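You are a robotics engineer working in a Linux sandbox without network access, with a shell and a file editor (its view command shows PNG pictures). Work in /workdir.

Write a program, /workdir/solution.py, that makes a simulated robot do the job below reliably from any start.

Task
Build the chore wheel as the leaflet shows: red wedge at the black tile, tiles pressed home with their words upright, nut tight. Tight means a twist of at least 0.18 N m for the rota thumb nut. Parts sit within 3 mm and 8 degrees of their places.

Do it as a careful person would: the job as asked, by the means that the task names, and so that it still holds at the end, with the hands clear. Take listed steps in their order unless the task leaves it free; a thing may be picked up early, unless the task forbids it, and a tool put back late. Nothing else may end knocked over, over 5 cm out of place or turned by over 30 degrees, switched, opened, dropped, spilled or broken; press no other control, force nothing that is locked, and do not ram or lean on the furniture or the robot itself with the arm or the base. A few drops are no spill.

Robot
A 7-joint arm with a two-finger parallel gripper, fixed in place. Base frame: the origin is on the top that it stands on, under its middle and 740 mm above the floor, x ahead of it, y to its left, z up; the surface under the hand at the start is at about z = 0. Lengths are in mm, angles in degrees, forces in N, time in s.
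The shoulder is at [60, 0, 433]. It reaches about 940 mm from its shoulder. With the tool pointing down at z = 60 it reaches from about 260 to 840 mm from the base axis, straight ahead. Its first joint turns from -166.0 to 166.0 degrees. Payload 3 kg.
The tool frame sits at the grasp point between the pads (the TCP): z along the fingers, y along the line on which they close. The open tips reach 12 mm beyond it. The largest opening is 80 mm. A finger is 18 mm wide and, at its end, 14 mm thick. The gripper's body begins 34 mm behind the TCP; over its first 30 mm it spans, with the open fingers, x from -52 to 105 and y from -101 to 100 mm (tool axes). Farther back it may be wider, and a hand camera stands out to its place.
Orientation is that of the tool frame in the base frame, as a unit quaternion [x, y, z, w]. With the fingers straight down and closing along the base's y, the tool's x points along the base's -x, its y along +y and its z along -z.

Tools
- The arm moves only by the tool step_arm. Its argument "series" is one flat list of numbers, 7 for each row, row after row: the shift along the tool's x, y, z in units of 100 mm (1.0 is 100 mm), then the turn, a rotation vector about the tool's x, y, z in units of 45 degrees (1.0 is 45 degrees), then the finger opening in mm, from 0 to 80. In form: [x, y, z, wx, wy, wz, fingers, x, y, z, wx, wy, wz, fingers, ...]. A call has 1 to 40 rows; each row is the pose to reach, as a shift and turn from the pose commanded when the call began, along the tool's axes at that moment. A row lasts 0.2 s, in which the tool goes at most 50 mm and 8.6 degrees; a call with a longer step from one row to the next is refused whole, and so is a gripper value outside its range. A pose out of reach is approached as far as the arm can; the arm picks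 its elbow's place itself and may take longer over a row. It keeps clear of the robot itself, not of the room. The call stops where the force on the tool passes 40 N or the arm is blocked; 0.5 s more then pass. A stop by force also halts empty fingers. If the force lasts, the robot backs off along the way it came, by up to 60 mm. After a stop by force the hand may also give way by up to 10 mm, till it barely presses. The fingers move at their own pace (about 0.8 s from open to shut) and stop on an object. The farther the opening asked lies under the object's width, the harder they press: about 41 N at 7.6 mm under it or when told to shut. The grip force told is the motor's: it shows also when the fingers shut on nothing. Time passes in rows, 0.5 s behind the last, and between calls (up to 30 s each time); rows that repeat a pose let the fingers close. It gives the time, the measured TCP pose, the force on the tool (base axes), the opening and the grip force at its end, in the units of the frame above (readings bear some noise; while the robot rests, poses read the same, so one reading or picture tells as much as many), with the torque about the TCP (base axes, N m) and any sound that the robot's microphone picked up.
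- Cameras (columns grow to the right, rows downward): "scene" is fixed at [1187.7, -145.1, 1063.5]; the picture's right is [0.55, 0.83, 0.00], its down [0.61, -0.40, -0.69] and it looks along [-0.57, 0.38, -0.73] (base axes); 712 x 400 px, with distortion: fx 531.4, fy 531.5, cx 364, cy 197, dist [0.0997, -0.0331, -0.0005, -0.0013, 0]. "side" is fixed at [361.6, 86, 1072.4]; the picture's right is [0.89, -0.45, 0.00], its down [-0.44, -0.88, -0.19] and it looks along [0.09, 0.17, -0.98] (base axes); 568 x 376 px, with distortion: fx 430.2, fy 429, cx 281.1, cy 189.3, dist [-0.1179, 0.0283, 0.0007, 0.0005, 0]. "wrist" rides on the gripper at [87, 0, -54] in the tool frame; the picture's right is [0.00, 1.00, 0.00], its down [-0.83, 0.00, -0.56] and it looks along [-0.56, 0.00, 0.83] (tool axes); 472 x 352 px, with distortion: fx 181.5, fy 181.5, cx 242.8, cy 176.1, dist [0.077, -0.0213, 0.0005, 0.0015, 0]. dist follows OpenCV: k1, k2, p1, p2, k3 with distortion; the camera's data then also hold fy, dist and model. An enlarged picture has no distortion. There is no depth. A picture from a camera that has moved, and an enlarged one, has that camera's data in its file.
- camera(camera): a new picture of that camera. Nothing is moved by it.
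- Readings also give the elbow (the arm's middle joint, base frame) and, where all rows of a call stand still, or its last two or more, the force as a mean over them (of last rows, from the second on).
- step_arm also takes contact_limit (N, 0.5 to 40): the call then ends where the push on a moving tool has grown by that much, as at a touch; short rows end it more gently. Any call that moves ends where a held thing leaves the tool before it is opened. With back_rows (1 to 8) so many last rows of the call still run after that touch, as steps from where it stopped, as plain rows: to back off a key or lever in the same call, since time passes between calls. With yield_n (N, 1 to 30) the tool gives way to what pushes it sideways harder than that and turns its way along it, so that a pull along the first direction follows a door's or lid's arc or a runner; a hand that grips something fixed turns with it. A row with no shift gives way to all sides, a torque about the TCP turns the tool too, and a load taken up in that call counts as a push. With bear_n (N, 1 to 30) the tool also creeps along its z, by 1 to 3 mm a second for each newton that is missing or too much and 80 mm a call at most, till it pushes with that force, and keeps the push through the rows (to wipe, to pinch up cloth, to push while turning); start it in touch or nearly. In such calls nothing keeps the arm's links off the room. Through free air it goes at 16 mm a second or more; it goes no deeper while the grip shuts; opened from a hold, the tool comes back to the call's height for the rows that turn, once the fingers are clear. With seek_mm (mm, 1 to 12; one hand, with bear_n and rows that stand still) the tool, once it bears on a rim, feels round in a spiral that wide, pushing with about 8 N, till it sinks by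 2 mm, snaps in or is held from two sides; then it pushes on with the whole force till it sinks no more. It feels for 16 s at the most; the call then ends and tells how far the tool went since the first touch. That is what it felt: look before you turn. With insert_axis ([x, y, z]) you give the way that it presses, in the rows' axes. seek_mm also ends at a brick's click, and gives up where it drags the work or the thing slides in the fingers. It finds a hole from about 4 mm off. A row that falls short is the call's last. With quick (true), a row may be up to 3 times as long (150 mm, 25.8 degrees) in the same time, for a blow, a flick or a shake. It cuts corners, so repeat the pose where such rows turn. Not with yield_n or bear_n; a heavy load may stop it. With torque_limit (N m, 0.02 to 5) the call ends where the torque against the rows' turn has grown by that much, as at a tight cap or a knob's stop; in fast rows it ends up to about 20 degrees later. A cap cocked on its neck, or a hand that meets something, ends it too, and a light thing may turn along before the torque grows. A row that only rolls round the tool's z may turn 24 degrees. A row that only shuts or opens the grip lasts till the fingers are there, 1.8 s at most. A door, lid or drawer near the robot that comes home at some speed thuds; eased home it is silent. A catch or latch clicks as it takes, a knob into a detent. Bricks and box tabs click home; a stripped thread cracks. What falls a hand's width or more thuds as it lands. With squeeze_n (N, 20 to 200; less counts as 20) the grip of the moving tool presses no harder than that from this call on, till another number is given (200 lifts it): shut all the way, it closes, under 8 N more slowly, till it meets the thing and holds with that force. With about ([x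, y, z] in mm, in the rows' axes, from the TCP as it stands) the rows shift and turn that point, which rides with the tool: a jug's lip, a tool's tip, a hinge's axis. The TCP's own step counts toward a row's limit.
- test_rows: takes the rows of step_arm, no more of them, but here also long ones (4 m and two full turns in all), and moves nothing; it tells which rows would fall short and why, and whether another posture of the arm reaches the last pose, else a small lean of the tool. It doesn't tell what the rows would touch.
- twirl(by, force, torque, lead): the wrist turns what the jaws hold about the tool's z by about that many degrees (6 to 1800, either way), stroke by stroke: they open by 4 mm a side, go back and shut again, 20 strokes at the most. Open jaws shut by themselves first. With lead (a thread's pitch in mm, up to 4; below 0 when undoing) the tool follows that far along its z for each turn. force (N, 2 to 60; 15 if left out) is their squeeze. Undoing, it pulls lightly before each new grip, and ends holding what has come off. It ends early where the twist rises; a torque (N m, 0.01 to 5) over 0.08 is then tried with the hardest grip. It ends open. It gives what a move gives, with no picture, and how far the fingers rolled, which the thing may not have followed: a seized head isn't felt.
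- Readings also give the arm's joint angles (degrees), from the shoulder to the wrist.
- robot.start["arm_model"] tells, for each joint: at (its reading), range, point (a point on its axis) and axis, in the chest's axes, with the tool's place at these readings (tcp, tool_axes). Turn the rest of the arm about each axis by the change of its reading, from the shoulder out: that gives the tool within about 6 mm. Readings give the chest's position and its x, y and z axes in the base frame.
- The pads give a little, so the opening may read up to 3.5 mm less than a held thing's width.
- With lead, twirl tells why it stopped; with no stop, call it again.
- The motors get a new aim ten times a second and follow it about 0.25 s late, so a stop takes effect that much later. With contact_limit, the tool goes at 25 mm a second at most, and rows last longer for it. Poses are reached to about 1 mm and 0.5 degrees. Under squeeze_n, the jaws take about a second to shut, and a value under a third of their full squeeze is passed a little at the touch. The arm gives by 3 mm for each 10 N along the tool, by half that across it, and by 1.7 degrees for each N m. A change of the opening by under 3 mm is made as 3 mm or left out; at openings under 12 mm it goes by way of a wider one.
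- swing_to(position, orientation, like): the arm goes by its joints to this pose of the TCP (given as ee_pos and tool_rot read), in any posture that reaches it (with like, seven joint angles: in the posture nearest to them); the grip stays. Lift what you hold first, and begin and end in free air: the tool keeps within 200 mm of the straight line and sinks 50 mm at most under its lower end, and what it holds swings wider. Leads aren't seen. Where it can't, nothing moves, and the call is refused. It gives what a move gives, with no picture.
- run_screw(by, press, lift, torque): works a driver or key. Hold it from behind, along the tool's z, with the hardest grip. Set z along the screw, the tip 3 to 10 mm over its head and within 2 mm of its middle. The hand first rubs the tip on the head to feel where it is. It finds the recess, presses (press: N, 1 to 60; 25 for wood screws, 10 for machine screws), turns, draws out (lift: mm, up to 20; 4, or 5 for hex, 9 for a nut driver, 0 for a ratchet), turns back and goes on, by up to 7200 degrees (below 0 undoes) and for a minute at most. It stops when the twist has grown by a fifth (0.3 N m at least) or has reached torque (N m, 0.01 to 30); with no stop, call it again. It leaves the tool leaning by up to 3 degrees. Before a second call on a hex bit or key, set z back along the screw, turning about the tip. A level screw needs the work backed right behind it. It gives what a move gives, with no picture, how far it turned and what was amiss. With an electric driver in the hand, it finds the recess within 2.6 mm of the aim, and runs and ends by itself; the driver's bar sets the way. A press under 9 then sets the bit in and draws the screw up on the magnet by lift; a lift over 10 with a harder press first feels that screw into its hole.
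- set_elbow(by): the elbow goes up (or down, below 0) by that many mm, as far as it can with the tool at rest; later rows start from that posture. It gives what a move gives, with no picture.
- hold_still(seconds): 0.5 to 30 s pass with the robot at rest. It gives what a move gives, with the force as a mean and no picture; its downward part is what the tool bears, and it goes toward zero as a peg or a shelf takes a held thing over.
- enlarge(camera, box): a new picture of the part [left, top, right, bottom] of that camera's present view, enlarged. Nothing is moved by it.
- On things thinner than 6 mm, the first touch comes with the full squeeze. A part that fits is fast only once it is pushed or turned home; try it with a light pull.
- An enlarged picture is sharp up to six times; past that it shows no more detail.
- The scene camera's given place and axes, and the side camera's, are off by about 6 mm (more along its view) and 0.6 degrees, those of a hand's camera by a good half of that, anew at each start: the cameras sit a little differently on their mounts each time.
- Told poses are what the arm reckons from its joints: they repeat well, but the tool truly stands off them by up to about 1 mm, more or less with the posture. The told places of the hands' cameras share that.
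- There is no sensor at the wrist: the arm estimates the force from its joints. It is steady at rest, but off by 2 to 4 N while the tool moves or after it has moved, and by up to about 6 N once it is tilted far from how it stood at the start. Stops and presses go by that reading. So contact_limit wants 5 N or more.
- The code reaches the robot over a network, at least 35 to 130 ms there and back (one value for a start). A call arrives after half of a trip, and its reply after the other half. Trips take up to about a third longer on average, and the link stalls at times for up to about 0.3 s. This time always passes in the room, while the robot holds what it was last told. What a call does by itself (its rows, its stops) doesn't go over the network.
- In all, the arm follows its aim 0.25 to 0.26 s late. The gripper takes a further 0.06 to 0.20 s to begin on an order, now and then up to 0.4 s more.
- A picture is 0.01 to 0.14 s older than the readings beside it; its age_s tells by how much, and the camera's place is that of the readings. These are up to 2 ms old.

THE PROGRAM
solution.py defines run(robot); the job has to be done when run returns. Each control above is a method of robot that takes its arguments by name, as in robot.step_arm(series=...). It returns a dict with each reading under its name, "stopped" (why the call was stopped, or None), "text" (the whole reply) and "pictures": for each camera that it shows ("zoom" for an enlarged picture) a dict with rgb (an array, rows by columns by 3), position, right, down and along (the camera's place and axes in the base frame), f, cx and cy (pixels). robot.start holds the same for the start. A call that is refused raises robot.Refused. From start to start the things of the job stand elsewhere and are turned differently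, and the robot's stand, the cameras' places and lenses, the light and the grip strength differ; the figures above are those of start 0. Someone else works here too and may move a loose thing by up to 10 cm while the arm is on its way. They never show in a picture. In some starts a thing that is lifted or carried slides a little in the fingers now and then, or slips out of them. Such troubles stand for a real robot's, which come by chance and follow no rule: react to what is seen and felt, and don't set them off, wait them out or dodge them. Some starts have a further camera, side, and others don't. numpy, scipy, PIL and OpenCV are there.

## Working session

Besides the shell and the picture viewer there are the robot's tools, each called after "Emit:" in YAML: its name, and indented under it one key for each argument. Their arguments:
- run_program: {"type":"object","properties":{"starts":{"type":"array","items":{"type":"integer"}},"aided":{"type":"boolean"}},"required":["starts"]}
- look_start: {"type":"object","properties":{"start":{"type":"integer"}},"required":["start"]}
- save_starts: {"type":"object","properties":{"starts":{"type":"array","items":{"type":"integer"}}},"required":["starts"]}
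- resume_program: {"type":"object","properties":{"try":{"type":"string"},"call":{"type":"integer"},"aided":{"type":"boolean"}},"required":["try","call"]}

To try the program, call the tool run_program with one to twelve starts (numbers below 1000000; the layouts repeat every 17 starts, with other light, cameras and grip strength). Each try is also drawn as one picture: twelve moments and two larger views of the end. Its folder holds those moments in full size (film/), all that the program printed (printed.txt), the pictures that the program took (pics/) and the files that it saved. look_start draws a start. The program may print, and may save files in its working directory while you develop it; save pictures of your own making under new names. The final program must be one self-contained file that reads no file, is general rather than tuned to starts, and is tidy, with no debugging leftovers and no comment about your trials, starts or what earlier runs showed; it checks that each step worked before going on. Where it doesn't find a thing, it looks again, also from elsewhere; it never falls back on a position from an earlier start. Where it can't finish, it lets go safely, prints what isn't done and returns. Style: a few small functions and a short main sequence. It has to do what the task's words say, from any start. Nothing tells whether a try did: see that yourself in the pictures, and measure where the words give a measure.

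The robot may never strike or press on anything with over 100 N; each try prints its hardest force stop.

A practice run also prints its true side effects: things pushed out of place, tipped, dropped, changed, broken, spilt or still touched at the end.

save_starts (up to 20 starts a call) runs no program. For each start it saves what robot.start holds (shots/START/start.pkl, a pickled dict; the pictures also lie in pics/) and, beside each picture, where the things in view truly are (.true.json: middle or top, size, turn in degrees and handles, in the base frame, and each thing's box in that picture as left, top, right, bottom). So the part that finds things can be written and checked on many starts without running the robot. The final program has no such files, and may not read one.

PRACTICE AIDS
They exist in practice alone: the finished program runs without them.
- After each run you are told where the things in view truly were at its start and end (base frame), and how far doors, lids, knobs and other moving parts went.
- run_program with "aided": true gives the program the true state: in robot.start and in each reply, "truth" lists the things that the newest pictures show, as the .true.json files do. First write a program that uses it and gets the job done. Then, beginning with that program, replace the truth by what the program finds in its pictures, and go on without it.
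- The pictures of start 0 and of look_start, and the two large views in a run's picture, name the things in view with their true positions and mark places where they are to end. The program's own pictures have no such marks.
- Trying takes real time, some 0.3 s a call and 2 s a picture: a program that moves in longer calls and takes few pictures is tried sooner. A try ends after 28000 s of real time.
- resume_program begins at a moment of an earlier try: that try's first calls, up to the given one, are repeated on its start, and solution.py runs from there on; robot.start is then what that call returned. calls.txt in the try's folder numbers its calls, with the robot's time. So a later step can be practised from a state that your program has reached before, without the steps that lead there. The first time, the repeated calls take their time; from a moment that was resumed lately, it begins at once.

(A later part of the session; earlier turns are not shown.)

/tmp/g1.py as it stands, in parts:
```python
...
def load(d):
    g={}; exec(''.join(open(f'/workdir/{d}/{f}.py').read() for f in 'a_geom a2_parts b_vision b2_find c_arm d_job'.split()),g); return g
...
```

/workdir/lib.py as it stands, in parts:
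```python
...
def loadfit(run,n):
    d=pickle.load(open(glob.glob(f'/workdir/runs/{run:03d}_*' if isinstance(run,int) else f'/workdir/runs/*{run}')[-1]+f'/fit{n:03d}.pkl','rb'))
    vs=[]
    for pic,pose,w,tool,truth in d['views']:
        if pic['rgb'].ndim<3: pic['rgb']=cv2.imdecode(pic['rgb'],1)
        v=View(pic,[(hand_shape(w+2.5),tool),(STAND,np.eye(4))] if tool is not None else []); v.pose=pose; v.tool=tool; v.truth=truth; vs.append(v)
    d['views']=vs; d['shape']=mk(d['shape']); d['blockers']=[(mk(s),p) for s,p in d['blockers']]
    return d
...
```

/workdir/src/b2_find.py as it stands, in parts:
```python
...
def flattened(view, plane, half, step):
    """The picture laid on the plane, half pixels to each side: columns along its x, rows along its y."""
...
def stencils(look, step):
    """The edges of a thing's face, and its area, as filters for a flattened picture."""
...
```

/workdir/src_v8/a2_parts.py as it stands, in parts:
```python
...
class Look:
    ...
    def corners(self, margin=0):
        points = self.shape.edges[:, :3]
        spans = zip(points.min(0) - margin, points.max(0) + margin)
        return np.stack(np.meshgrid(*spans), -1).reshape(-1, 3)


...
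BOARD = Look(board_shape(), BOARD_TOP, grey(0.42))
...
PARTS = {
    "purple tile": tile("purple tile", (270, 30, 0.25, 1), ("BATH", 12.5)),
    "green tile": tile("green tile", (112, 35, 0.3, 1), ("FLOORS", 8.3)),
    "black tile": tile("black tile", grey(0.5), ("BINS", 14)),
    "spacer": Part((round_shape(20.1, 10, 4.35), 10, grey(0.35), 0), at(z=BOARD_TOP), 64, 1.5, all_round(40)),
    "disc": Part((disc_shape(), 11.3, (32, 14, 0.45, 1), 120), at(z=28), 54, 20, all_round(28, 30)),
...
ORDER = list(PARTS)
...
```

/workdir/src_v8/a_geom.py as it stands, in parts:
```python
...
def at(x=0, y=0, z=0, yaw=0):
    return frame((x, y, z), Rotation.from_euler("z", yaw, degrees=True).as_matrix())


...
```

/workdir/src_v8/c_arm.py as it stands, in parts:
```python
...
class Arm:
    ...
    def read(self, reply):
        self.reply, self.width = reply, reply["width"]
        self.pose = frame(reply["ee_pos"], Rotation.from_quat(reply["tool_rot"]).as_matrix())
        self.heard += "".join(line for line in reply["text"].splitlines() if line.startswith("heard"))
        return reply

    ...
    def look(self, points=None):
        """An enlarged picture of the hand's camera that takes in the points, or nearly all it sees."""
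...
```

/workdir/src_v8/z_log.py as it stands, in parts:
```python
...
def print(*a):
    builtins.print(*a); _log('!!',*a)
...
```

```bash
cd /workdir; cat src/c_arm.py
```

```text
# ---------------------------------------------------------------- the arm

OVERLOOK, SIGHT = 300, 230
PITCH, SNUG, TIGHT = 1.25, 0.15, 0.22


def raised(pose, by):
    return at(z=by) @ pose


def backed(pose, by):
    return pose @ at(z=-by)


def polar(pose):
    """Radius, bearing and height about the shoulder, and the tool's yaw within the wrist's range."""
    x, y = pose[:2, 3] - SHOULDER
    bearing = np.degrees(np.arctan2(y, x))
    return np.array([np.hypot(x, y), bearing, pose[2, 3], bearing + 45 + wrap(yaw_of(pose) - bearing - 45)])


def outward(pose, least):
    """The pose, moved out from the shoulder if it lies nearer than that."""
    radius, bearing, _, _ = polar(pose)
    return at(*max(0, least - radius) * at(yaw=bearing)[:2, 0]) @ pose


def straight(start, *goals, step=30):
    way = [start]
    for goal in goals:
        distance, angle = gap(way[-1], goal)
        count = int(max(distance / step, angle / 7)) + 1
        way += [between(way[-1], goal, k / count) for k in range(1, count + 1)]
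    return way[1:]


def arc(a, b):
    """An eased way round the robot's base from a to b."""
    start, end = polar(a), polar(b)
    leans = [frame(axes=(at(yaw=-yaw_of(pose)) @ pose)[:3, :3]) for pose in (a, b)]
    turn = abs(end[3] - start[3]) + gap(*leans)[1]
    count = int(max(gap(a, b)[0] / 24, turn / 5.2)) + 2
    way = []
    for time in np.arange(1, count + 1) / count:
        share = time - 0.4 * np.sin(2 * np.pi * time) / (2 * np.pi)
        radius, bearing, height, yaw = start + share * (end - start)
        way.append(at(*SHOULDER + radius * at(yaw=bearing)[:2, 0], height, yaw) @ between(*leans, share))
    return way


def way_up(pose, height):
    """Up from a pose near the table, and out from whatever the tool leans under and from the robot's body."""
    way = [raised(pose, 10)]
    if tilt_of(pose) > 10 and STAND.distance(raised(pose, 85 - pose[2, 3])[None, :3, 3]) < 130 > pose[2, 3] + 30:
        way.append(backed(way[-1], 60))
    for level, radius in ((130, 0), (165, 320), (height, 350)):
        way.append(outward(raised(way[-1], max(min(level, height) - way[-1][2, 3], 0)), radius))
        if height < level + 15:
            return way


def route(start, goal, height=130):
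    """Up to the height, or along at a high start's height, round to the goal, and down."""
    height = max(height, min(start[2, 3], OVERLOOK) if start[2, 3] > 250 else 0)
    out, back = ([pose] if pose[2, 3] > height - 25 else way_up(pose, height) for pose in (start, goal))
    return straight(start, *out) + arc(out[-1], back[-1]) + straight(*back[::-1], goal)


class Arm:
    """Moves in the base frame, and pictures of the hand's camera."""

    def __init__(self, robot):
        self.robot, self.opening, self.heard = robot, 80, ""
        self.read(robot.start)
        self.aim = self.pose
        self.lens = robot.start["pictures"]["wrist"]
        self.camera = inv(self.pose) @ View(self.lens).pose

    def read(self, reply):
        self.reply, self.width = reply, reply["width"]
        self.pose = frame(reply["ee_pos"], Rotation.from_quat(reply["tool_rot"]).as_matrix())
        self.heard += "".join(line for line in reply["text"].splitlines() if line.startswith("heard"))
        return reply

    def rows(self, way):
        series, last = [], np.zeros(3)
        for pose in way:
            six = untwist(inv(self.aim) @ pose)
            axis = six[3:] / (norm(six[3:]) + 1e-9)
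            last = min((six[3:] + turn * axis for turn in (0, -360, 360)), key=lambda same: norm(same - last))
            series += [*(six[:3] / 100).tolist(), *(last / 45).tolist(), float(self.opening)]
        return series

    def reaches(self, way):
        kept = way[::-max(3, len(way) // 40 + 1)][::-1]
        try:
            return "every row is in reach" in self.robot.test_rows(series=self.rows(kept))["text"]
        except self.robot.Refused:
            return False

    def follow(self, way, settle=3, **options):
        """Runs through the poses and lets the arm settle; tells why it stopped early, if it did."""
        poses = straight(self.aim, *way, step=45) + way[-1:] * settle
        for first in range(0, len(poses), 40):
            part = poses[first:first + 40]
            stopped = self.read(self.robot.step_arm(series=self.rows(part), **options))["stopped"]
            short = "out of reach" in self.reply["text"]
            self.aim = self.pose if stopped or short or "bear_n" in options else part[-1]
            if stopped and "left the tool" in stopped:
                raise Trouble("it slipped out of the fingers")
            if stopped or short:
                return stopped

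    def go(self, way, within=3):
        """A move through free air."""
        for _ in range(3):
            stopped = self.follow(way)
            if stopped:
                raise Trouble(stopped)
            self.aim = between(self.aim, self.pose, 1 if gap(self.aim, self.pose)[0] > 1.2 else 0.4)
            miss = gap(self.pose, way[-1])[0]
            if miss < within:
                return
            way = way[np.argmin([sum(gap(self.pose, pose)) for pose in way]) + 2:] or way[-1:]
        if miss > 4:
            raise Trouble("the arm fell short")

    def feel(self, target, step=3, limit=7):
        """Goes straight towards the target, slowly, till it is there or a touch holds it up."""
        for _ in range(6):
            before = self.pose
            stopped = self.follow(straight(self.aim, target, step=step), settle=0, contact_limit=limit)
            if not stopped or gap(before, self.pose)[0] < 1:
                break

    def grip(self, opening, **options):
        self.opening = min(opening, 80)
        self.follow([self.aim], settle=1, **options)

    def travel(self, goal, height=130, within=3):
        self.go(route(self.aim, goal, height), within)

    def unwind(self):
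        """Rises, and swings wrist and elbow back into their easy posture, with the tool pointing down."""
        self.go(straight(self.aim, *way_up(self.aim, 165)), within=25)
        radius, bearing, height, _ = polar(self.aim)
        goal = tool_at((*SHOULDER + np.clip(radius, 320, 620) * at(yaw=bearing)[:2, 0], min(height, 220)), bearing)
        turn = Rotation.from_matrix(goal[:3, :3]).as_quat()
        with contextlib.suppress(self.robot.Refused):
            self.read(self.robot.swing_to(position=goal[:3, 3].tolist(), orientation=turn.tolist(),
                                          like=[float(bearing), 15, 0, 140, 0, 25, 0]))
            self.aim = self.pose

    def ease_shoulder(self):
        if abs(self.reply["joint angles"][2]) > 60 or abs(self.reply["joint angles"][4]) > 100:
            self.unwind()

    def twirl(self, by, torque):
        """Turns the nut in the jaws; tells whether the twist has risen to the torque."""
        self.read(self.robot.twirl(by=by, force=15, torque=torque, lead=PITCH if by > 0 else -PITCH))
        self.aim, self.opening = self.pose, self.width
        return "rose to the torque" in self.reply["text"]

    def hidden_share(self, part, pose, tool):
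        """How much of the part the robot's stand hides from the hand's camera."""
        return STAND.hides(apply(pose, part.corners()), (tool @ self.camera)[:3, 3], 0).mean()

    def look_from_aside(self, spot):
        """Takes the hand over the spot, turned well away from how it stands."""
        radius, bearing, _, _ = polar(frame(spot))
        yaws = bearing + np.array([-20, 100] if radius > 280 else [70, 135])
        self.travel(outward(tool_at((*spot[:2], 150), max(yaws, key=lambda yaw: abs(yaw - polar(self.aim)[3]))), 320))

    def overlook(self, spot, side=0):
        """A picture of the table round the spot from high above, or None if the arm cannot get there."""
        stances = [(0, 28), (80, 28), (150, 28), (-70, 28)]
        self.ease_shoulder()
        for turn, lean in stances[side % 4:] + stances[:side % 4] + [(0, 0)]:
            tool = tool_at((0, 0, 0), polar(frame(spot))[1] + turn, lean)
            eye = tool @ self.camera
            sight = eye[:3, :3] @ [0, -0.15, 1]
            tool[:3, 3] = spot + sight / sight[2] * (OVERLOOK - spot[2] + eye[2, 3]) - eye[:3, 3]
            if STAND.distance(apply(tool, hand_points(80))) > 40 and self.reaches(route(self.aim, tool, OVERLOOK)):
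                self.travel(tool, OVERLOOK, within=10)
                return self.look(spot + np.c_[circle(SIGHT, corners=8), np.zeros(8)])

    def look(self, points=None):
        """An enlarged picture of the hand's camera that takes in the points, or nearly all it sees."""
        size = np.array(self.lens["rgb"].shape[1::-1])
        low, high = np.zeros(2), size * [1, 0.84]
        if points is not None:
            pixels = project(self.lens, apply(inv(self.pose @ self.camera), points))
            low, high = pixels.min(0).clip(0, size), pixels.max(0).clip(0, size)
        half = size * np.clip(((high - low) / size).max(), 1 / 6, 0.84) / 2
        middle = ((low + high) / 2).clip(half, size - half)
        reply = self.robot.enlarge(camera="wrist", box=[int(v) for v in (*middle - half, *middle + half)])
        view = View(reply["pictures"]["zoom"], [(hand_shape(self.width + 2.5), self.pose), (STAND, np.eye(4))])
        view.pose = self.pose @ self.camera
        return view
```

```bash
cd /workdir; grep -v '^    ' runs/068_start122/log.txt | head -90; ls runs/068_start122/pics | head -50
```

```text
  [1] board_spots<find_board<set_up [-0.58 -1.41 -4.75  0.14  0.03 -0.63] 0.75
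  [2] board_spots<find_board<set_up [-6.12 -0.78 -7.81  0.01 -0.24 -0.2 ] 0.43
  [3] board_spots<find_board<set_up [-2.58  0.61  1.13  0.   -0.03  1.56] 0.4
  [4] board_spots<find_board<set_up [ 6.51 -2.    3.87  0.07  0.04 -0.35] 0.38
OVERLOOK [323.42 278.59  -0.  ] True t 11.7
  [5] find_board<set_up [ 1.18  2.85 -6.42 -0.01 -0.01 -1.43] 0.76
BOARD [324.6  266.45   0.  ] -1.434250486522481 spin 0
CALIB [324.98 268.43  -0.03] -1.2253131612938835 [ 88.63   0.1  -59.17]
OVERLOOK [ 55.26 284.2    0.  ] True t 48.9
  [6] examine<survey<set_up [-0.4   0.27  1.49  0.03  0.   -0.12] 0.9
SEEN disc [ 54.9 365.5   4.5] 0 0 sure 0.90 like 1.00
  [7] examine<survey<set_up [ 0.23  1.    0.98 -0.03  0.03  0.45] 0.91
SEEN cap [-13.5 238.7   4. ] 0 0 sure 0.91 like 1.00
  [8] examine<survey<set_up [-1.21 -4.49  0.22  0.02  0.   -1.01] 0.6
SEEN nut [ 54.  237.7   3.2] -1 0 sure 0.60 like 1.00
  [9] examine<survey<set_up [-1.71 -0.67 -0.03 -0.01  0.01 -0.69] 0.23
  [10] examine<survey<set_up [ -1.25  -0.43   4.31 -10.35   4.35   0.35] 0.28
NOT SEEN nut [119.5 246.    3. ] -1 0 sure 0.00 like 1.00
OVERLOOK [595.13 272.65  -0.  ] True t 64.4
  [11] examine<survey<set_up [-0.04  0.21  1.24 -0.05 -0.04 -1.01] 0.82
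SEEN green tile [704.4 388.    4.2] 84 0 sure 1.82 like 0.86
  [12] examine<survey<set_up [ 0.58  0.99  1.71  0.01  0.01 -1.06] 0.89
SEEN blue wedge [581.7 274.8   4.7] -6 0 sure 0.89 like 1.00
  [13] examine<survey<set_up [-2.25 -2.86  0.77 -0.   -0.01 -1.24] 0.37
  [14] examine<survey<set_up [-2.69 -2.68  2.8  -0.37 -3.43 -0.79] 0.41
NOT SEEN blue wedge [590.  351.3   3.8] 174 0 sure 0.00 like 1.00
  [15] examine<survey<set_up [ 2.08  2.44  1.44 -0.02  0.02 -1.12] 0.89
SEEN red wedge [573.1 194.2   4.5] -6 0 sure 0.89 like 1.00
  [16] examine<survey<set_up [ 0.22 -2.1  -0.26 -0.    0.   -2.47] 0.37
  [17] examine<survey<set_up [ 0.35 -1.95 -2.15  0.34  1.06 -2.42] 0.37
NOT SEEN red wedge [587.4 272.4   2.7] 173 0 sure 0.00 like 1.00
  [18] examine<survey<set_up [ 0.29  0.01  0.37  0.02  0.01 -1.18] 0.77
SEEN black tile [686.6 216.8   3.4] 84 0 sure 1.77 like 0.86
  [19] examine<survey<set_up [-0.81 -0.32  1.39  0.05  0.03 -1.09] 0.86
NOT SEEN black tile [695.3 302.4   4.4] -96 0 sure 0.00 like 0.39
OVERLOOK [324.98 268.43  -0.  ] True t 77.0
OVERLOOK [324.98 268.43  -0.  ] True t 86.1
OVERLOOK [325.2  278.42  -0.  ] True t 94.6
OVERLOOK [327.76 398.4   -0.  ] True t 109.4
OVERLOOK [321.35  98.46   0.  ] True t 117.5
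OVERLOOK [ 55.26 284.2    0.  ] True t 130.0
  [20] examine<survey<find [-0.58 -1.17  1.3   0.03  0.   -0.02] 0.87
SEEN disc [ 54.7 365.5   4.3] 0 0 sure 0.87 like 1.00
  [21] examine<survey<find [ 0.18 -0.56  1.07 -0.02  0.04 -1.45] 0.87
SEEN cap [-13.6 238.6   4.1] -1 0 sure 0.87 like 1.00
  [22] examine<survey<find [ 0.87 -2.08  0.79 -0.01  0.    0.33] 0.57
SEEN nut [ 54.6 238.6   3.8] 0 0 sure 0.57 like 0.96
  [23] examine<survey<find [ 2.91 -4.3   0.23 -0.01  0.   -1.66] 0.24
  [24] examine<survey<find [-1.6  -2.67  3.32 -7.88  3.45 -0.66] 0.27
NOT SEEN nut [124.2 243.9   3.2] -2 0 sure 0.00 like 1.00
OVERLOOK [595.13 272.65  -0.  ] True t 141.2
  [25] examine<survey<find [ 1.1  -0.39  0.82  0.02  0.01 -0.95] 0.91
SEEN blue wedge [580.8 275.    3.8] -6 0 sure 0.91 like 1.00
  [26] examine<survey<find [-1.18 -3.13  0.05 -0.01  0.   -0.9 ] 0.41
  [27] examine<survey<find [-1.03 -2.98  0.86 -2.06  1.68 -1.03] 0.39
NOT SEEN blue wedge [588.7 351.6   3.1] 174 0 sure 0.00 like 1.00
  [28] examine<survey<find [ 1.17  1.01  1.1  -0.01  0.02 -1.1 ] 0.92
SEEN red wedge [572.2 194.4   4.1] -6 0 sure 0.92 like 1.00
  [29] examine<survey<find [-2.13 -3.1   0.48  0.   -0.01 -0.04] 0.37
  [30] examine<survey<find [-0.57 -3.93  8.18  1.48 -4.7  -0.14] 0.41
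NOT SEEN red wedge [588.3 273.3   3.5] 175 0 sure 0.00 like 1.00
  [31] examine<survey<find [-1.13 -0.28 -0.   -0.09  0.01 -1.11] 0.79
SEEN black tile [685.4 216.9   3. ] 84 0 sure 1.79 like 0.86
OVERLOOK [ 57.82 404.17  -0.  ] True t 161.4
  [32] examine<survey<find [-1.1  -0.43  1.25 -0.01  0.   -0.13] 0.88
SEEN disc [ 55.2 364.7   4.3] 0 0 sure 0.88 like 1.00
OVERLOOK [597.7  392.62  -0.  ] True t 171.4
  [33] examine<survey<find [ 0.54  0.29  0.78 -0.09  0.   -0.98] 0.87
SEEN green tile [704.  388.4   3.8] 84 0 sure 1.87 like 0.87
  [34] examine<survey<find [ 0.56 -0.43  0.53  0.01 -0.   -0.94] 0.81
SEEN blue wedge [581.3 274.7   3.5] -6 0 sure 0.81 like 0.74
  [35] examine<survey<find [ 0.19 -2.54 -0.15  0.01  0.01 -1.47] 0.4
  [36] examine<survey<find [-0.76 -2.17 -2.98  2.02  3.16 -0.07] 0.42
NOT SEEN blue wedge [595.  353.2   2.8] 174 0 sure 0.00 like 0.81
OVERLOOK [ 51.41 104.24   0.  ] False t 171.4
OVERLOOK [591.28  92.69  -0.  ] True t 182.5
!! purple tile - it was not found
OVERLOOK [324.98 268.43  -0.  ] True t 197.5
  [37] find_board<recover [ 2.68  0.25 -0.04 -0.04 -0.01 -1.25] 0.77
BOARD [325.16 268.68  -0.03] -1.2459581711900904 spin 0
OVERLOOK [325.16 268.68  -0.  ] True t 201.2
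OVERLOOK [325.16 268.68  -0.  ] True t 210.0
OVERLOOK [325.38 278.67  -0.  ] True t 218.4
OVERLOOK [327.99 398.65  -0.  ] True t 233.4
OVERLOOK [321.47  98.72   0.  ] True t 241.4
OVERLOOK [ 55.44 284.54   0.  ] True t 254.2
  [38] examine<survey<find [-0.66 -0.28  1.31  0.02  0.   -0.01] 0.87
SEEN disc [ 54.8 365.3   4.3] 0 0 sure 0.87 like 1.00
  [39] examine<survey<find [ 0.09  0.26  1.16 -0.02  0.03 -1.14] 0.87
SEEN cap [-13.5 238.3   4.2] -1 0 sure 0.87 like 1.00
000_scene.json
000_scene.png
000_side.json
000_side.png
000_wrist.json
000_wrist.png
001_scene.json
001_scene.png
006_zoom.json
006_zoom.png
009_zoom.json
009_zoom.png
012_zoom.json
012_zoom.png
014_zoom.json
014_zoom.png
017_zoom.json
017_zoom.png
020_zoom.json
020_zoom.png
024_zoom.json
024_zoom.png
025_zoom.json
025_zoom.png
026_zoom.json
026_zoom.png
028_zoom.json
028_zoom.png
029_zoom.json
029_zoom.png
033_zoom.json
033_zoom.png
034_zoom.json
034_zoom.png
035_zoom.json
035_zoom.png
036_zoom.json
036_zoom.png
037_zoom.json
037_zoom.png
039_zoom.json
039_zoom.png
040_zoom.json
040_zoom.png
041_zoom.json
041_zoom.png
045_zoom.json
045_zoom.png
049_zoom.json
049_zoom.png
```

View /workdir/runs/068_start122/film.png

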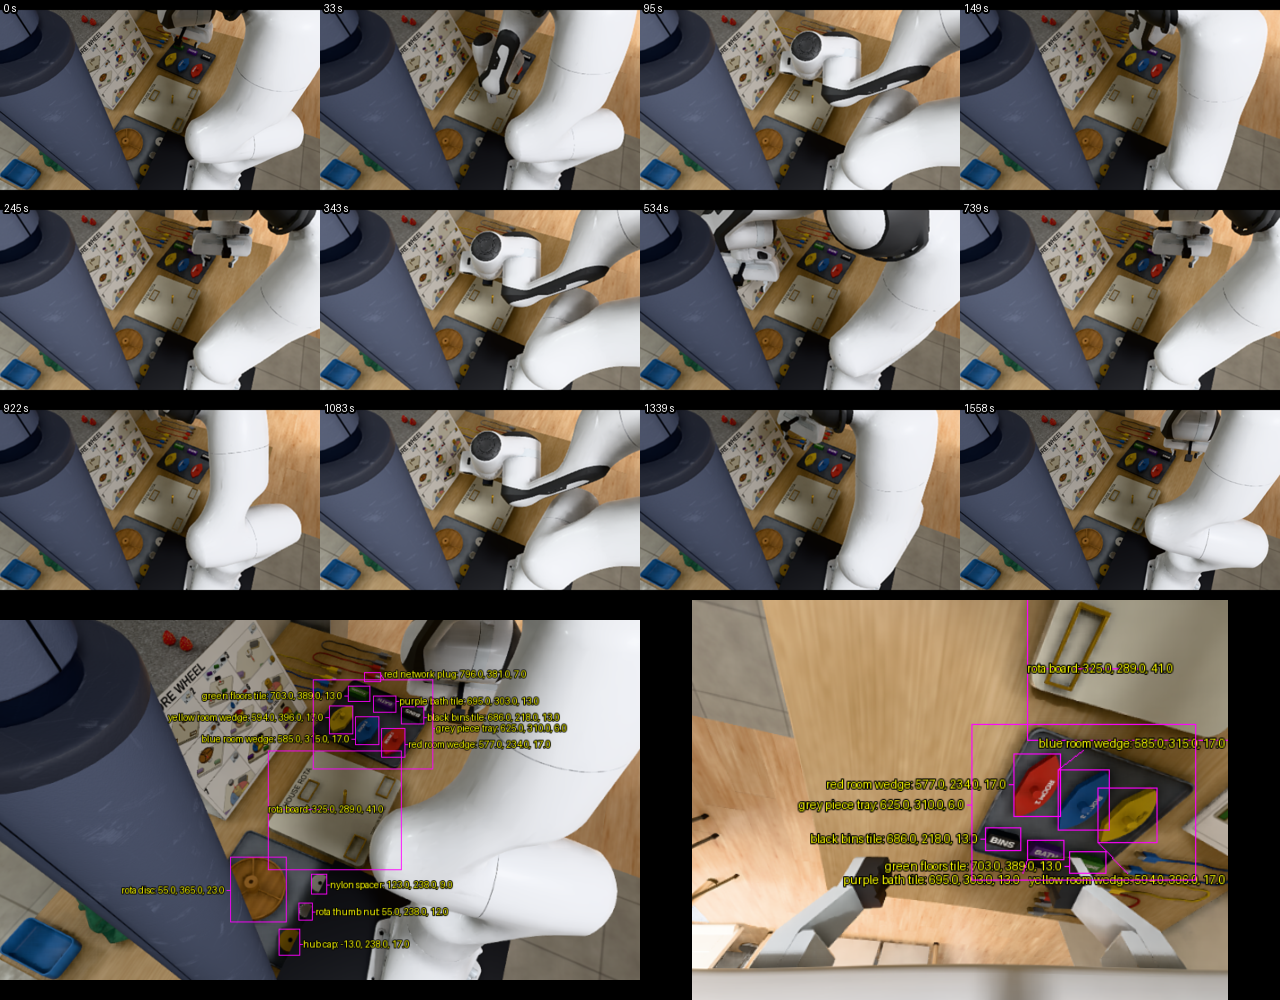

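```bash
cd /workdir; cat lib.py; python3 v.py 068_start122 19 11 7 9; cat src/b_vision.py
```

```text
import numpy as np, pickle, glob, time, cv2
from PIL import Image
np.set_printoptions(precision=2,suppress=True,linewidth=200)
for f in ['a_geom','a2_parts','b_vision']+[g[4:-3] for g in sorted(glob.glob('src/b2_*.py'))]+['c_arm']: exec(compile(open(f'/workdir/src/{f}.py').read(),f,'exec'))
def mk(s):
    o=Shape(); o.solids,o.edges=s
    if o.edges.shape[1]<14: o.edges=np.c_[o.edges,0*o.edges[:,0]]
    return o
def loadfit(run,n):
    d=pickle.load(open(glob.glob(f'/workdir/runs/{run:03d}_*' if isinstance(run,int) else f'/workdir/runs/*{run}')[-1]+f'/fit{n:03d}.pkl','rb'))
    vs=[]
    for pic,pose,w,tool,truth in d['views']:
        if pic['rgb'].ndim<3: pic['rgb']=cv2.imdecode(pic['rgb'],1)
        v=View(pic,[(hand_shape(w+2.5),tool),(STAND,np.eye(4))] if tool is not None else []); v.pose=pose; v.tool=tool; v.truth=truth; vs.append(v)
    d['views']=vs; d['shape']=mk(d['shape']); d['blockers']=[(mk(s),p) for s,p in d['blockers']]
    return d
def draw(v,shape,pose,blockers=(),size=(708,528),gain=1):
    im=cv2.resize(v.rgb,size,interpolation=cv2.INTER_CUBIC); k=np.array(size)/v.rgb.shape[1::-1]
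    if gain!=1: im=(255*(im/255.)**(1/gain)).astype(np.uint8)
    pts,ac=v.outline(shape,pose,blockers)
    if len(pts):
        px=v.pixels(pts,pose); m,o=v.edges_across(px,ac,6); q=(m*np.exp(-.5*(o/1.5)**2)).max(1)
        for u,qq in zip(px,q): cv2.circle(im,tuple(np.round((u+.5)*k-.5).astype(int).tolist()),1,(0,255,0) if qq>.4 else (255,0,255),-1)
    return im
def sheet(ims,out='/tmp/m.jpg',cols=2):
    ims=list(ims)
    while len(ims)%cols: ims.append(0*ims[0])
    Image.fromarray(np.vstack([np.hstack(ims[i:i+cols]) for i in range(0,len(ims),cols)])).save(out,quality=88)

from scipy.optimize import minimize
def score_dims(make,x,items):
    sh=make(*x); tot=[]; poses=[]
    for v,p,sp,bl in items:
        q,s=refine([v],sh,p,sp,None,bl,shares=(.3,0,0)); tot.append(s); poses.append(q)
    return np.array(tot),poses
NAMES={'nylon spacer':'spacer','rota disc':'disc','hub cap':'cap','red room wedge':'red wedge','yellow room wedge':'yellow wedge','blue room wedge':'blue wedge','rota thumb nut':'nut','black bins tile':'black tile','green floors tile':'green tile','purple bath tile':'purple tile','rota board':'board'}
def tpose(t):
    return at(*t['centre'][:2],t.get('foot_top_z',[0])[0],t.get('yaw',0))@at(0,-40.2 if 'wedge' in t['name'] else -20 if 'board' in t['name'] else 0)
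def surveys():
    out={}
    for f in sorted(glob.glob('/workdir/runs/*/survey.pkl')):
        d=pickle.load(open(f,'rb')); n=int(f.split('start')[1].split('/')[0]); vs=[]
        for pic,pose,tool,truth,x in d['views']:
            v=View(pic,[(hand_shape(82.5),tool),(STAND,np.eye(4))]); v.pose=pose; v.tool=tool; vs.append(v)
        d['views']=vs; d['true']={NAMES[t['name']]:tpose(t) for t in d['start']['truth'] if t['name'] in NAMES}
        out[n]=d
    return dict(sorted(out.items()))


# ---------------------------------------------------------------- pictures

def project(picture, points):
    """Pixels of points given in the camera's axes; far off the picture for those out of its sight."""
    x, y = (points[..., k] / np.maximum(points[..., 2], 1e-3) for k in (0, 1))
    square = x * x + y * y
    k1, k2, p1, p2, k3 = picture.get("dist", np.zeros(5))
    gain = 1 + k1 * square + k2 * square ** 2 + k3 * square ** 3
    u = x * gain + 2 * p1 * x * y + p2 * (square + 2 * x * x)
    v = y * gain + 2 * p2 * x * y + p1 * (square + 2 * y * y)
    pixels = np.stack([picture["f"] * u + picture["cx"], picture.get("fy", picture["f"]) * v + picture["cy"]], -1)
    return np.where((square < 2.9)[..., None], pixels, 3000 * np.sign(np.stack([x, y], -1)))


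def sample(image, pixels):
    return cv2.remap(image, pixels.astype(np.float32), None, cv2.INTER_LINEAR, borderMode=cv2.BORDER_REPLICATE)


class View:
    """A picture with its camera, and the hand (a shape and its pose) where that is in the way."""

    def __init__(self, picture, hand=()):
        self.picture, self.rgb, self.hand = picture, picture["rgb"], list(hand)
        self.pose = frame(picture["position"], np.array([picture[k] for k in ("right", "down", "along")]).T)
        smooth = cv2.GaussianBlur(16 * np.sqrt(self.rgb.astype(np.float32) + 4), (0, 0), 1)
        self.slopes = [cv2.Sobel(smooth, cv2.CV_32F, k, 1 - k) / 8 for k in (1, 0)]
        self.grain = np.median(norm(self.slopes[0], axis=2))

    def pixels(self, points, pose=np.eye(4)):
        return project(self.picture, apply(inv(self.pose) @ pose, points))

    def shows(self, pixels, border=4):
        return ((pixels > border) & (pixels < np.array(self.rgb.shape[1::-1]) - 1 - border)).all(-1)

    def outline(self, shape, pose, blockers):
        """The shape's edge points that are in sight, and the way across each edge in the picture."""
        eye = inv(pose) @ self.pose[:, 3]
        points, directions = shape.edges_seen_from(eye[:3])
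        pixels = self.pixels(points, pose)
        seen = self.shows(pixels)
        for other, place in list(blockers) + self.hand:
            local = inv(place) @ pose
            seen[seen] = ~other.hides(apply(local, points[seen]), (local @ eye)[:3], 0.3)
        along = (self.pixels(points + 0.1 * directions, pose) - pixels)[seen]
        return points[seen], along[:, ::-1] * [1, -1] / (norm(along, axis=1)[:, None] + 1e-9)

    def edges_across(self, pixels, across, half):
        """On lines across the pixels: how clear an edge lies at each step (0 to 1), and just where."""
        steps = np.arange(-half - 1, half + 2)
        probes = pixels[:, None] + steps[:, None] * across[:, None]
        along = (across[:, ::-1] * [1, -1])[:, None]
        slope = sum(sample(self.slopes[k], probes + side * along) * across[:, k, None, None].astype(np.float32)
                    for k in (0, 1) for side in (-2.5, 0, 2.5)) / 3
        strength = norm(slope, axis=2)
        sharp = norm(slope - 0.8 * ndimage.median_filter(slope, (1, 11, 1)), axis=2)[:, 1:-1]
        before, middle, after = strength[:, :-2], strength[:, 1:-1], strength[:, 2:]
        merit = (middle >= before) * (middle > after) * sharp ** 2 / (sharp ** 2 + (2.5 * self.grain + 0.5) ** 2)
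        return merit, steps[1:-1] + (0.5 * (before - after) / (before - 2 * middle + after - 1e-9)).clip(-0.5, 0.5)


def best_change(merit, slope, values, spreads, share, sharpest):
    """The change of the values that moves most edge points onto edges: a swarm search."""
    chance, half = np.random.default_rng(0), merit.shape[1] // 2
    rows = np.arange(len(merit)) * merit.shape[1]
    kept = np.zeros((1, len(values)))
    for stage, blur in enumerate(np.geomspace(max(half / 7, 1.5), max(sharpest, 1), 5)):
        hill = -0.5 * (np.arange(-int(2 * blur), int(2 * blur) + 1)[None] / blur) ** 2
        eased = ndimage.grey_dilation(merit, structure=0.6 * hill).ravel()
        jitter = chance.normal(size=(1500, len(values))) * spreads * share * 0.45 ** stage
        tried = np.vstack([kept, kept[np.arange(1500) % len(kept)] + jitter])
        steps = (tried.astype(np.float32) @ slope.T.astype(np.float32) + (half + 0.5)).astype(int)
        score = 60 * eased[rows + steps.clip(0, 2 * half)].mean(1) - 0.5 * (((values + tried) / spreads) ** 2).sum(1)
        kept = tried[np.argsort(-score)[:50]]
    return kept[0]


def least_squares_change(merit, offsets, slope, values, spreads, weight):
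    """The change that fits the nearest edges best; offsets and slope count in standard errors."""
    change = np.zeros(len(values))
    for _ in range(5):
        trust = merit * np.exp(-0.5 * ((offsets - (slope @ change)[:, None]) / 2.5) ** 2)
        nearest = np.arange(len(merit)), trust.argmax(1)
        pull = slope.T * trust[nearest] * weight / len(merit)
        change = np.linalg.solve(pull @ slope + np.diag(spreads ** -2), pull @ offsets[nearest] - values / spreads ** 2)
    return change, trust[nearest].mean()


def fit(views, shape, poses_for, spreads, blockers=(), shares=(1, 0.3, 0, 0)):
    """The values that lay the shape's edges on those of the pictures, and how well they lie (0 to 1).

    poses_for gives the shape's pose in each view; spreads say how far each value may stray from 0.
    """
    spreads = np.asarray(spreads, float)
    values, support = np.zeros(len(spreads)), 0
    for share in shares:
        nudged = [poses_for(values + nudge) for nudge in 1e-3 * np.eye(len(values))]
        lines, slopes, errors = [], [], []
        for k, (view, pose) in enumerate(zip(views, poses_for(values))):
            points, across = view.outline(shape, pose, blockers)
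            if len(points) > 10:
                pixels = view.pixels(points, pose)
                lines.append((view, pixels, across))
                slopes.append([((view.pixels(points, poses[k]) - pixels) * across).sum(1) * 1e3 for poses in nudged])
                scale = view.picture["f"] / norm(apply(pose, points) - view.pose[:3, 3], axis=1)
                errors.append(np.hypot(0.15 * scale, 0.45))
        if not lines:
            return values, 0
        slope, error = np.hstack(slopes).T, np.concatenate(errors)[:, None]
        half = int(min(2.5 * share * np.percentile(norm(slope * spreads, axis=1), 95) + 7, 80))
        merit, offsets = map(np.vstack, zip(*(view.edges_across(*line, half) for view, *line in lines)))
        if share:
            values = values + best_change(merit, slope, values, spreads, share, 1.5 * error.mean())
        else:
            change, support = least_squares_change(merit, offsets / error, slope / error, values, spreads,
                                                   25 * len(lines))
            values = values + change
    return values, support


def refine(views, shape, guess, spreads, pivot=None, blockers=(), **options):
    """The shape's pose near the guess; it may shift along and turn about the pivot's axes."""
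    pivot = guess if pivot is None else pivot

    def moved(six):
        return pivot @ twist(six) @ inv(pivot) @ guess

    six, support = fit(views, shape, lambda six: [moved(six)] * len(views), spreads, blockers, **options)
    return moved(six), support
```

View /workdir/runs/068_start122/pics/033_zoom.png

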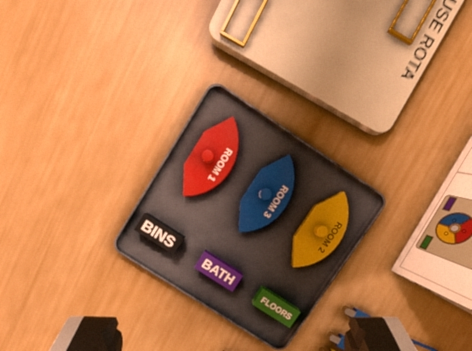

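```bash
cd /workdir; cat > t60.py <<'EOF'
from lib import *
import re, os, sys
from multiprocessing import Pool
def face_colour(v, look, pose):
    half=int(abs(look.corners()[:, :2]).max()) + 1
    rgb, seen = flattened(v, pose @ at(z=look.face), half, 1)
    area = stencils(look,1)[1]
    h=len(area)//2
    rgb=rgb[half-h:half+h+1,half-h:half+h+1]; seen=seen[half-h:half+h+1,half-h:half+h+1]
    m=(cv2.erode(np.uint8(area>0),None,iterations=2)>0)&(seen>0)
    return rgb[m]
def one(d):
    name=d.split('/')[-1]
    L=open(d+'/log.txt').read().split('\n'); out=[]; last=None
    for i,l in enumerate(L):
        m=re.match(r'  \[(\d+)\] (\S+)',l)
        if m: last=int(m[1]); who=m[2]
        try:
            if l.startswith('BOARD') and 'find_board' in who and 'see_wheel' not in who:
                f=loadfit(name,last); out.append(('board',last,face_colour(f['views'][0],BOARD,f['result'][0])[::20]))
            m2=re.match(r'SEEN ([a-z ]+) \[',l)
            if m2:
                f=loadfit(name,last); out.append((m2[1],last,face_colour(f['views'][0],PARTS[m2[1]],f['result'][0])[::3]))
        except Exception as e: pass
    return name,out
ds=[d for d in sorted(glob.glob('runs/*')) if os.path.exists(d+'/log.txt') and os.path.exists(d+'/fit005.pkl')]
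by={}
for d in ds:
    if 'start' in d and 'CALIB' in open(d+'/log.txt').read(): by[int(d.split('start')[1].split('_')[0])]=d
print(len(by))
with Pool(os.cpu_count()) as p: R=p.map(one,list(by.values()))
pickle.dump(R,open('/tmp/cols.pkl','wb'))
EOF
nproc; time python3 t60.py
```

```text
2
67
real	0m29.163s
user	0m54.161s
sys	0m1.597s
```

```bash
cd /workdir; cat > t61.py <<'EOF'
from lib import *
R=pickle.load(open('/tmp/cols.pkl','rb'))
def hsv(c): return cv2.cvtColor(np.float32(c)[None,None],cv2.COLOR_RGB2HSV)[0,0]
for name,out in R:
    b=[np.median(c,0) for n,k,c in out if n=='board' and len(c)]
    if not b: continue
    b=b[0]; s=f'{name[-8:]:9s} L{int(name.split("start")[1])%17:2d} b {b[0]/b[1]:.2f} {b[2]/b[1]:.2f} v{b[1]:3.0f} s{hsv(b)[1]:.2f}|'
    for p in ORDER:
        cs=[np.median(c,0) for n,k,c in out if n==p and len(c)]
        if cs: h=hsv(cs[0]); s+=f' {h[0]:3.0f} {h[1]:.2f}'
        else: s+='    -    '
    print(s)
EOF
python3 t61.py
```

```text
_start52  L 1 b 1.02 0.88 v169 s0.14|    -        -        -        -        -        -        -        -        -        -    
_start54  L 3 b 0.97 0.90 v145 s0.10|    -        -        -        -        -        -        -        -        -        -    
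_start56  L 5 b 1.07 0.83 v144 s0.22|    -        -        -        -        -        -        -        -        -        -    
_start57  L 6 b 1.10 0.82 v141 s0.26|    -        -        -        -        -        -        -        -        -        -    
_start58  L 7 b 1.03 0.85 v143 s0.17|    -        -        -        -        -        -        -        -        -        -    
_start59  L 8 b 0.95 0.89 v134 s0.11|    -        -        -        -        -        -        -        -        -        -    
_start60  L 9 b 1.00 0.88 v165 s0.12|    -        -        -        -        -        -        -        -        -        -    
_start61  L10 b 1.03 0.88 v165 s0.15|    -        -        -        -        -        -        -        -        -        -    
_start62  L11 b 1.01 0.86 v139 s0.15|    -        -        -        -        -        -        -        -        -        -    
_start64  L13 b 1.03 0.82 v142 s0.21|    -        -        -        -        -        -        -        -        -        -    
_start65  L14 b 1.04 0.83 v142 s0.20|    -        -        -        -        -        -        -        -        -        -    
_start69  L 1 b 1.03 0.84 v139 s0.18|    -        -        -        -        -        -        -        -        -        -    
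_start26  L 9 b 1.08 0.82 v173 s0.24|    -        -        -        -        -        -        -        -        -        -    
_start30  L13 b 0.99 0.87 v162 s0.13|    -        -        -        -        -        -        -        -        -        -    
_start40  L 6 b 1.05 0.81 v146 s0.23|    -        -        -        -        -        -        -        -        -        -    
_start63  L12 b 1.06 0.82 v109 s0.23|    -        -        -        -        -        -        -        -        -        -    
_start66  L15 b 1.04 0.86 v167 s0.17|    -        -        -        -        -        -        -        -        -        -    
_start67  L16 b 1.03 0.86 v120 s0.17|    -        -        -        -        -        -        -        -        -        -    
_start68  L 0 b 1.02 0.87 v186 s0.14|    -        -        -        -        -        -        -        -        -        -    
_start70  L 2 b 1.03 0.86 v154 s0.16|    -        -        -        -        -        -        -        -        -        -    
_start72  L 4 b 1.01 0.89 v136 s0.12|    -        -        -        -        -        -        -        -        -        -    
_start74  L 6 b 1.02 0.91 v139 s0.11|    -        -        -        -        -        -        -        -        -        -    
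_start81  L13 b 1.00 0.92 v132 s0.08|    -        -        -        -        -        -        -        -        -        -    
_start82  L14 b 1.01 0.85 v170 s0.16|    -        -        -        -        -        -        -        -        -        -    
_start83  L15 b 0.98 0.95 v174 s0.05|    -        -        -        -        -        -        -        -        -        -    
_start84  L16 b 1.04 0.87 v123 s0.16|    -        -        -        -        -        -        -        -        -        -    
_start85  L 0 b 0.98 0.92 v126 s0.08|    -        -        -        -        -        -        -        -        -        -    
_start86  L 1 b 0.96 0.87 v156 s0.13|    -        -        -        -        -        -        -        -        -        -    
_start87  L 2 b 1.02 0.81 v139 s0.20|    -        -        -        -        -        -        -        -        -        -    
_start88  L 3 b 1.04 0.81 v137 s0.22| 270 0.56 105 0.72 135 0.15  54 0.13  33 0.73 209 0.76  48 0.96   6 0.82  43 0.99  55 0.22
_start89  L 4 b 0.97 0.95 v153 s0.05|    -        -        -        -        -        -        -        -        -        -    
start100  L15 b 1.01 0.88 v164 s0.13| 272 0.62 104 0.63  60 0.03  55 0.09  33 0.76 212 0.72  47 0.94   4 0.76  45 0.97  39 0.12
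start101  L16 b 1.03 0.85 v146 s0.17| 268 0.53 108 0.56  80 0.08  69 0.06  35 0.82 213 0.70  49 0.95   5 0.75  41 0.36 120 0.02
_start90  L 5 b 1.03 0.82 v146 s0.21| 270 0.54 108 0.59  72 0.19  57 0.12  33 0.65 212 0.64  49 0.94   6 0.74  44 0.99  55 0.32
_start91  L 6 b 1.01 0.87 v158 s0.14| 264 0.55 113 0.53 200 0.15  66 0.06  32 0.64 212 0.72  49 0.94   3 0.72  45 0.97  60 0.12
_start92  L 7 b 0.99 0.85 v137 s0.15| 267 0.62 111 0.61 120 0.10  93 0.07  35 0.69 212 0.71  51 0.94   6 0.75  46 0.99  84 0.08
_start93  L 8 b 1.02 0.82 v108 s0.19| 270 0.59 102 0.69  67 0.20  60 0.10  34 0.69 211 0.77  49 0.98   6 0.82  44 0.98  50 0.36
_start94  L 9 b 1.05 0.80 v152 s0.24| 274 0.56 102 0.71  68 0.24  51 0.15  33 0.74 208 0.75  47 0.98   7 0.82  43 1.00  47 0.41
_start95  L10 b 1.01 0.85 v128 s0.16| 266 0.57 115 0.56 189 0.21  60 0.08  33 0.62 211 0.73  49 0.93   4 0.73  44 0.99  69 0.17
_start96  L11 b 1.00 0.94 v126 s0.06| 262 0.61 120 0.52 212 0.36 192 0.03  30 0.52 215 0.75  49 0.91   0 0.71  45 0.98 200 0.07
_start97  L12 b 1.09 0.81 v129 s0.25| 273 0.54 105 0.63  36 0.14  38 0.11  32 0.74 213 0.70  47 0.94   5 0.79  36 0.29  30 0.05
_start98  L13 b 1.05 0.87 v158 s0.17| 268 0.53 109 0.56 210 0.04  39 0.08  31 0.67 213 0.70  47 0.94   3 0.73  44 0.98  40 0.10
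_start99  L14 b 1.02 0.87 v145 s0.15| 266 0.51 109 0.55 135 0.04  55 0.06  30 0.57 213 0.66  47 0.92   3 0.69  43 0.99  50 0.10
start102  L 0 b 1.05 0.86 v147 s0.18| 270 0.55 108 0.56  43 0.10  43 0.10  31 0.66 213 0.69  48 0.94   4 0.75  42 0.98  40 0.21
start103  L 1 b 1.00 0.84 v153 s0.16| 265 0.53 106 0.64 120 0.11  75 0.08  35 0.71 211 0.74  50 0.96   5 0.74  46 0.99  60 0.20
start104  L 2 b 1.04 0.84 v159 s0.20| 274 0.54 105 0.60  47 0.19  44 0.12  32 0.68 213 0.64  47 0.93   6 0.76  43 0.99  40 0.20
start105  L 3 b 1.04 0.85 v157 s0.18| 268 0.51 105 0.63 180 0.10  51 0.08  31 0.62 211 0.71  47 0.94   4 0.75  43 0.98  44 0.14
start106  L 4 b 1.00 0.91 v127 s0.09| 263 0.64 114 0.60 210 0.24  72 0.03  33 0.65 213 0.80  50 0.94   2 0.78  46 0.99  48 0.05
start107  L 5 b 1.02 0.86 v133 s0.16| 267 0.56 113 0.56 180 0.07  55 0.07  32 0.66 213 0.70  48 0.92   4 0.74  44 0.98  40 0.05
start108  L 6 b 1.06 0.81 v104 s0.24| 273 0.57 104 0.68  86 0.16  48 0.14  33 0.78 209 0.77  47 0.97   6 0.85  43 0.99  49 0.21
start109  L 7 b 0.97 0.92 v146 s0.08| 262 0.64 121 0.54 200 0.34 167 0.05  33 0.60 213 0.75  51 0.91   1 0.68  47 0.99 100 0.05
start110  L 8 b 0.98 0.87 v133 s0.13| 263 0.57 113 0.60 190 0.25  98 0.07  34 0.62 212 0.73  50 0.94   3 0.73  46 0.99  94 0.17
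start111  L 9 b 0.96 0.88 v166 s0.12| 261 0.53 116 0.54 191 0.26 120 0.06  36 0.65 210 0.77  52 0.91   5 0.80  48 0.98 103 0.08
start112  L10 b 0.92 0.92 v144 s0.08| 258 0.62 124 0.59 200 0.39 176 0.09  35 0.54 213 0.77  54 0.90   1 0.67  48 0.98 168 0.11
start113  L11 b 1.03 0.84 v142 s0.18| 270 0.58 107 0.62 120 0.08  50 0.10  32 0.63 212 0.72  48 0.94   5 0.78  44 0.99  48 0.19
start114  L12 b 1.07 0.83 v103 s0.23| 272 0.58 106 0.63  40 0.11  41 0.12  33 0.85 212 0.73  47 0.95   5 0.81  35 0.32  45 0.08
start115  L13 b 1.05 0.86 v169 s0.19| 271 0.49 104 0.54  36 0.09  44 0.11  32 0.72 214 0.66  47 0.92   5 0.74  44 0.99  32 0.17
start116  L14 b 0.99 0.92 v125 s0.08| 261 0.60 123 0.54 210 0.36 180 0.02  31 0.56 213 0.76  49 0.90 360 0.69  45 0.98 195 0.10
start117  L15 b 1.01 0.90 v187 s0.11| 267 0.61 111 0.58 180 0.03  68 0.05  34 0.82 214 0.69  49 0.92   3 0.73  45 0.90  51 0.05
start118  L16 b 1.01 0.94 v125 s0.06| 261 0.60 121 0.50 218 0.35 208 0.06  29 0.53 215 0.75  48 0.94 359 0.71  39 0.25 221 0.15
start119  L 0 b 0.96 0.92 v174 s0.08| 260 0.58 124 0.54 203 0.33 180 0.06  34 0.57 213 0.75  52 0.90   1 0.68  46 0.99 189 0.12
start120  L 1 b 1.01 0.88 v148 s0.13| 265 0.56 114 0.64 202 0.25  68 0.05  32 0.68 212 0.78  49 0.94   2 0.75  45 0.99 150 0.04
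start121  L 2 b 0.99 0.85 v124 s0.15| 266 0.65 111 0.67 165 0.17  84 0.07  36 0.72 212 0.76  51 0.95   5 0.77  45 0.98  60 0.19
start122  L 3 b 1.34 0.74 v147 s0.45|    -      81 0.73  21 0.49    -      24 0.76 213 0.53    -       5 0.86  33 0.99  23 0.48
start123  L 4 b 0.97 0.91 v136 s0.09| 261 0.60 121 0.59 203 0.32 146 0.04  33 0.60 213 0.75  51 0.91   1 0.69  45 0.98 165 0.09
start124  L 5 b 1.04 0.83 v145 s0.20| 270 0.57 111 0.57 180 0.14  41 0.12  30 0.63 212 0.68  48 0.94   4 0.76  42 0.97  48 0.10
start125  L 6 b 0.99 0.90 v171 s0.10| 263 0.53 117 0.48 204 0.18  86 0.04  32 0.66 214 0.73  50 0.92   3 0.70  45 0.99  80 0.06
```

Emit:
save_starts:
  starts: [122,1000,1001,1002,1003,1004,1005,1006,1007,1008,1009,1010,1011,1012,1013,1014,1015,1016,1017,1018]

```text
shots/122: start.pkl, pics/000_scene.true.json, pics/000_wrist.true.json, pics/000_side.true.json
shots/1000: start.pkl, pics/000_scene.true.json, pics/000_wrist.true.json, pics/000_side.true.json
shots/1001: start.pkl, pics/000_scene.true.json, pics/000_wrist.true.json, pics/000_side.true.json
shots/1002: start.pkl, pics/000_scene.true.json, pics/000_wrist.true.json, pics/000_side.true.json
shots/1003: start.pkl, pics/000_scene.true.json, pics/000_wrist.true.json, pics/000_side.true.json
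shots/1004: start.pkl, pics/000_scene.true.json, pics/000_wrist.true.json, pics/000_side.true.json
shots/1005: start.pkl, pics/000_scene.true.json, pics/000_wrist.true.json, pics/000_side.true.json
shots/1006: start.pkl, pics/000_scene.true.json, pics/000_wrist.true.json, pics/000_side.true.json
shots/1007: start.pkl, pics/000_scene.true.json, pics/000_wrist.true.json, pics/000_side.true.json
shots/1008: start.pkl, pics/000_scene.true.json, pics/000_wrist.true.json, pics/000_side.true.json
shots/1009: start.pkl, pics/000_scene.true.json, pics/000_wrist.true.json, pics/000_side.true.json
shots/1010: start.pkl, pics/000_scene.true.json, pics/000_wrist.true.json, pics/000_side.true.json
shots/1011: start.pkl, pics/000_scene.true.json, pics/000_wrist.true.json, pics/000_side.true.json
shots/1012: start.pkl, pics/000_scene.true.json, pics/000_wrist.true.json, pics/000_side.true.json
shots/1013: start.pkl, pics/000_scene.true.json, pics/000_wrist.true.json, pics/000_side.true.json
shots/1014: start.pkl, pics/000_scene.true.json, pics/000_wrist.true.json, pics/000_side.true.json
shots/1015: start.pkl, pics/000_scene.true.json, pics/000_wrist.true.json, pics/000_side.true.json
shots/1016: start.pkl, pics/000_scene.true.json, pics/000_wrist.true.json, pics/000_side.true.json
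shots/1017: start.pkl, pics/000_scene.true.json, pics/000_wrist.true.json, pics/000_side.true.json
shots/1018: start.pkl, pics/000_scene.true.json, pics/000_wrist.true.json, pics/000_side.true.json
```

Emit:
save_starts:
  starts: [1019,1020,1021,1022,1023,1024,1025,1026,1027,1028,1029,1030,1031,1032,1033,1034,1035,1036,1037,1038]

```text
shots/1019: start.pkl, pics/000_scene.true.json, pics/000_wrist.true.json, pics/000_side.true.json
shots/1020: start.pkl, pics/000_scene.true.json, pics/000_wrist.true.json, pics/000_side.true.json
shots/1021: start.pkl, pics/000_scene.true.json, pics/000_wrist.true.json, pics/000_side.true.json
shots/1022: start.pkl, pics/000_scene.true.json, pics/000_wrist.true.json, pics/000_side.true.json
shots/1023: start.pkl, pics/000_scene.true.json, pics/000_wrist.true.json, pics/000_side.true.json
shots/1024: start.pkl, pics/000_scene.true.json, pics/000_wrist.true.json, pics/000_side.true.json
shots/1025: start.pkl, pics/000_scene.true.json, pics/000_wrist.true.json, pics/000_side.true.json
shots/1026: start.pkl, pics/000_scene.true.json, pics/000_wrist.true.json, pics/000_side.true.json
shots/1027: start.pkl, pics/000_scene.true.json, pics/000_wrist.true.json, pics/000_side.true.json
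shots/1028: start.pkl, pics/000_scene.true.json, pics/000_wrist.true.json, pics/000_side.true.json
shots/1029: start.pkl, pics/000_scene.true.json, pics/000_wrist.true.json, pics/000_side.true.json
shots/1030: start.pkl, pics/000_scene.true.json, pics/000_wrist.true.json, pics/000_side.true.json
shots/1031: start.pkl, pics/000_scene.true.json, pics/000_wrist.true.json, pics/000_side.true.json
shots/1032: start.pkl, pics/000_scene.true.json, pics/000_wrist.true.json, pics/000_side.true.json
shots/1033: start.pkl, pics/000_scene.true.json, pics/000_wrist.true.json, pics/000_side.true.json
shots/1034: start.pkl, pics/000_scene.true.json, pics/000_wrist.true.json, pics/000_side.true.json
shots/1035: start.pkl, pics/000_scene.true.json, pics/000_wrist.true.json, pics/000_side.true.json
shots/1036: start.pkl, pics/000_scene.true.json, pics/000_wrist.true.json, pics/000_side.true.json
shots/1037: start.pkl, pics/000_scene.true.json, pics/000_wrist.true.json, pics/000_side.true.json
shots/1038: start.pkl, pics/000_scene.true.json, pics/000_wrist.true.json, pics/000_side.true.json
```

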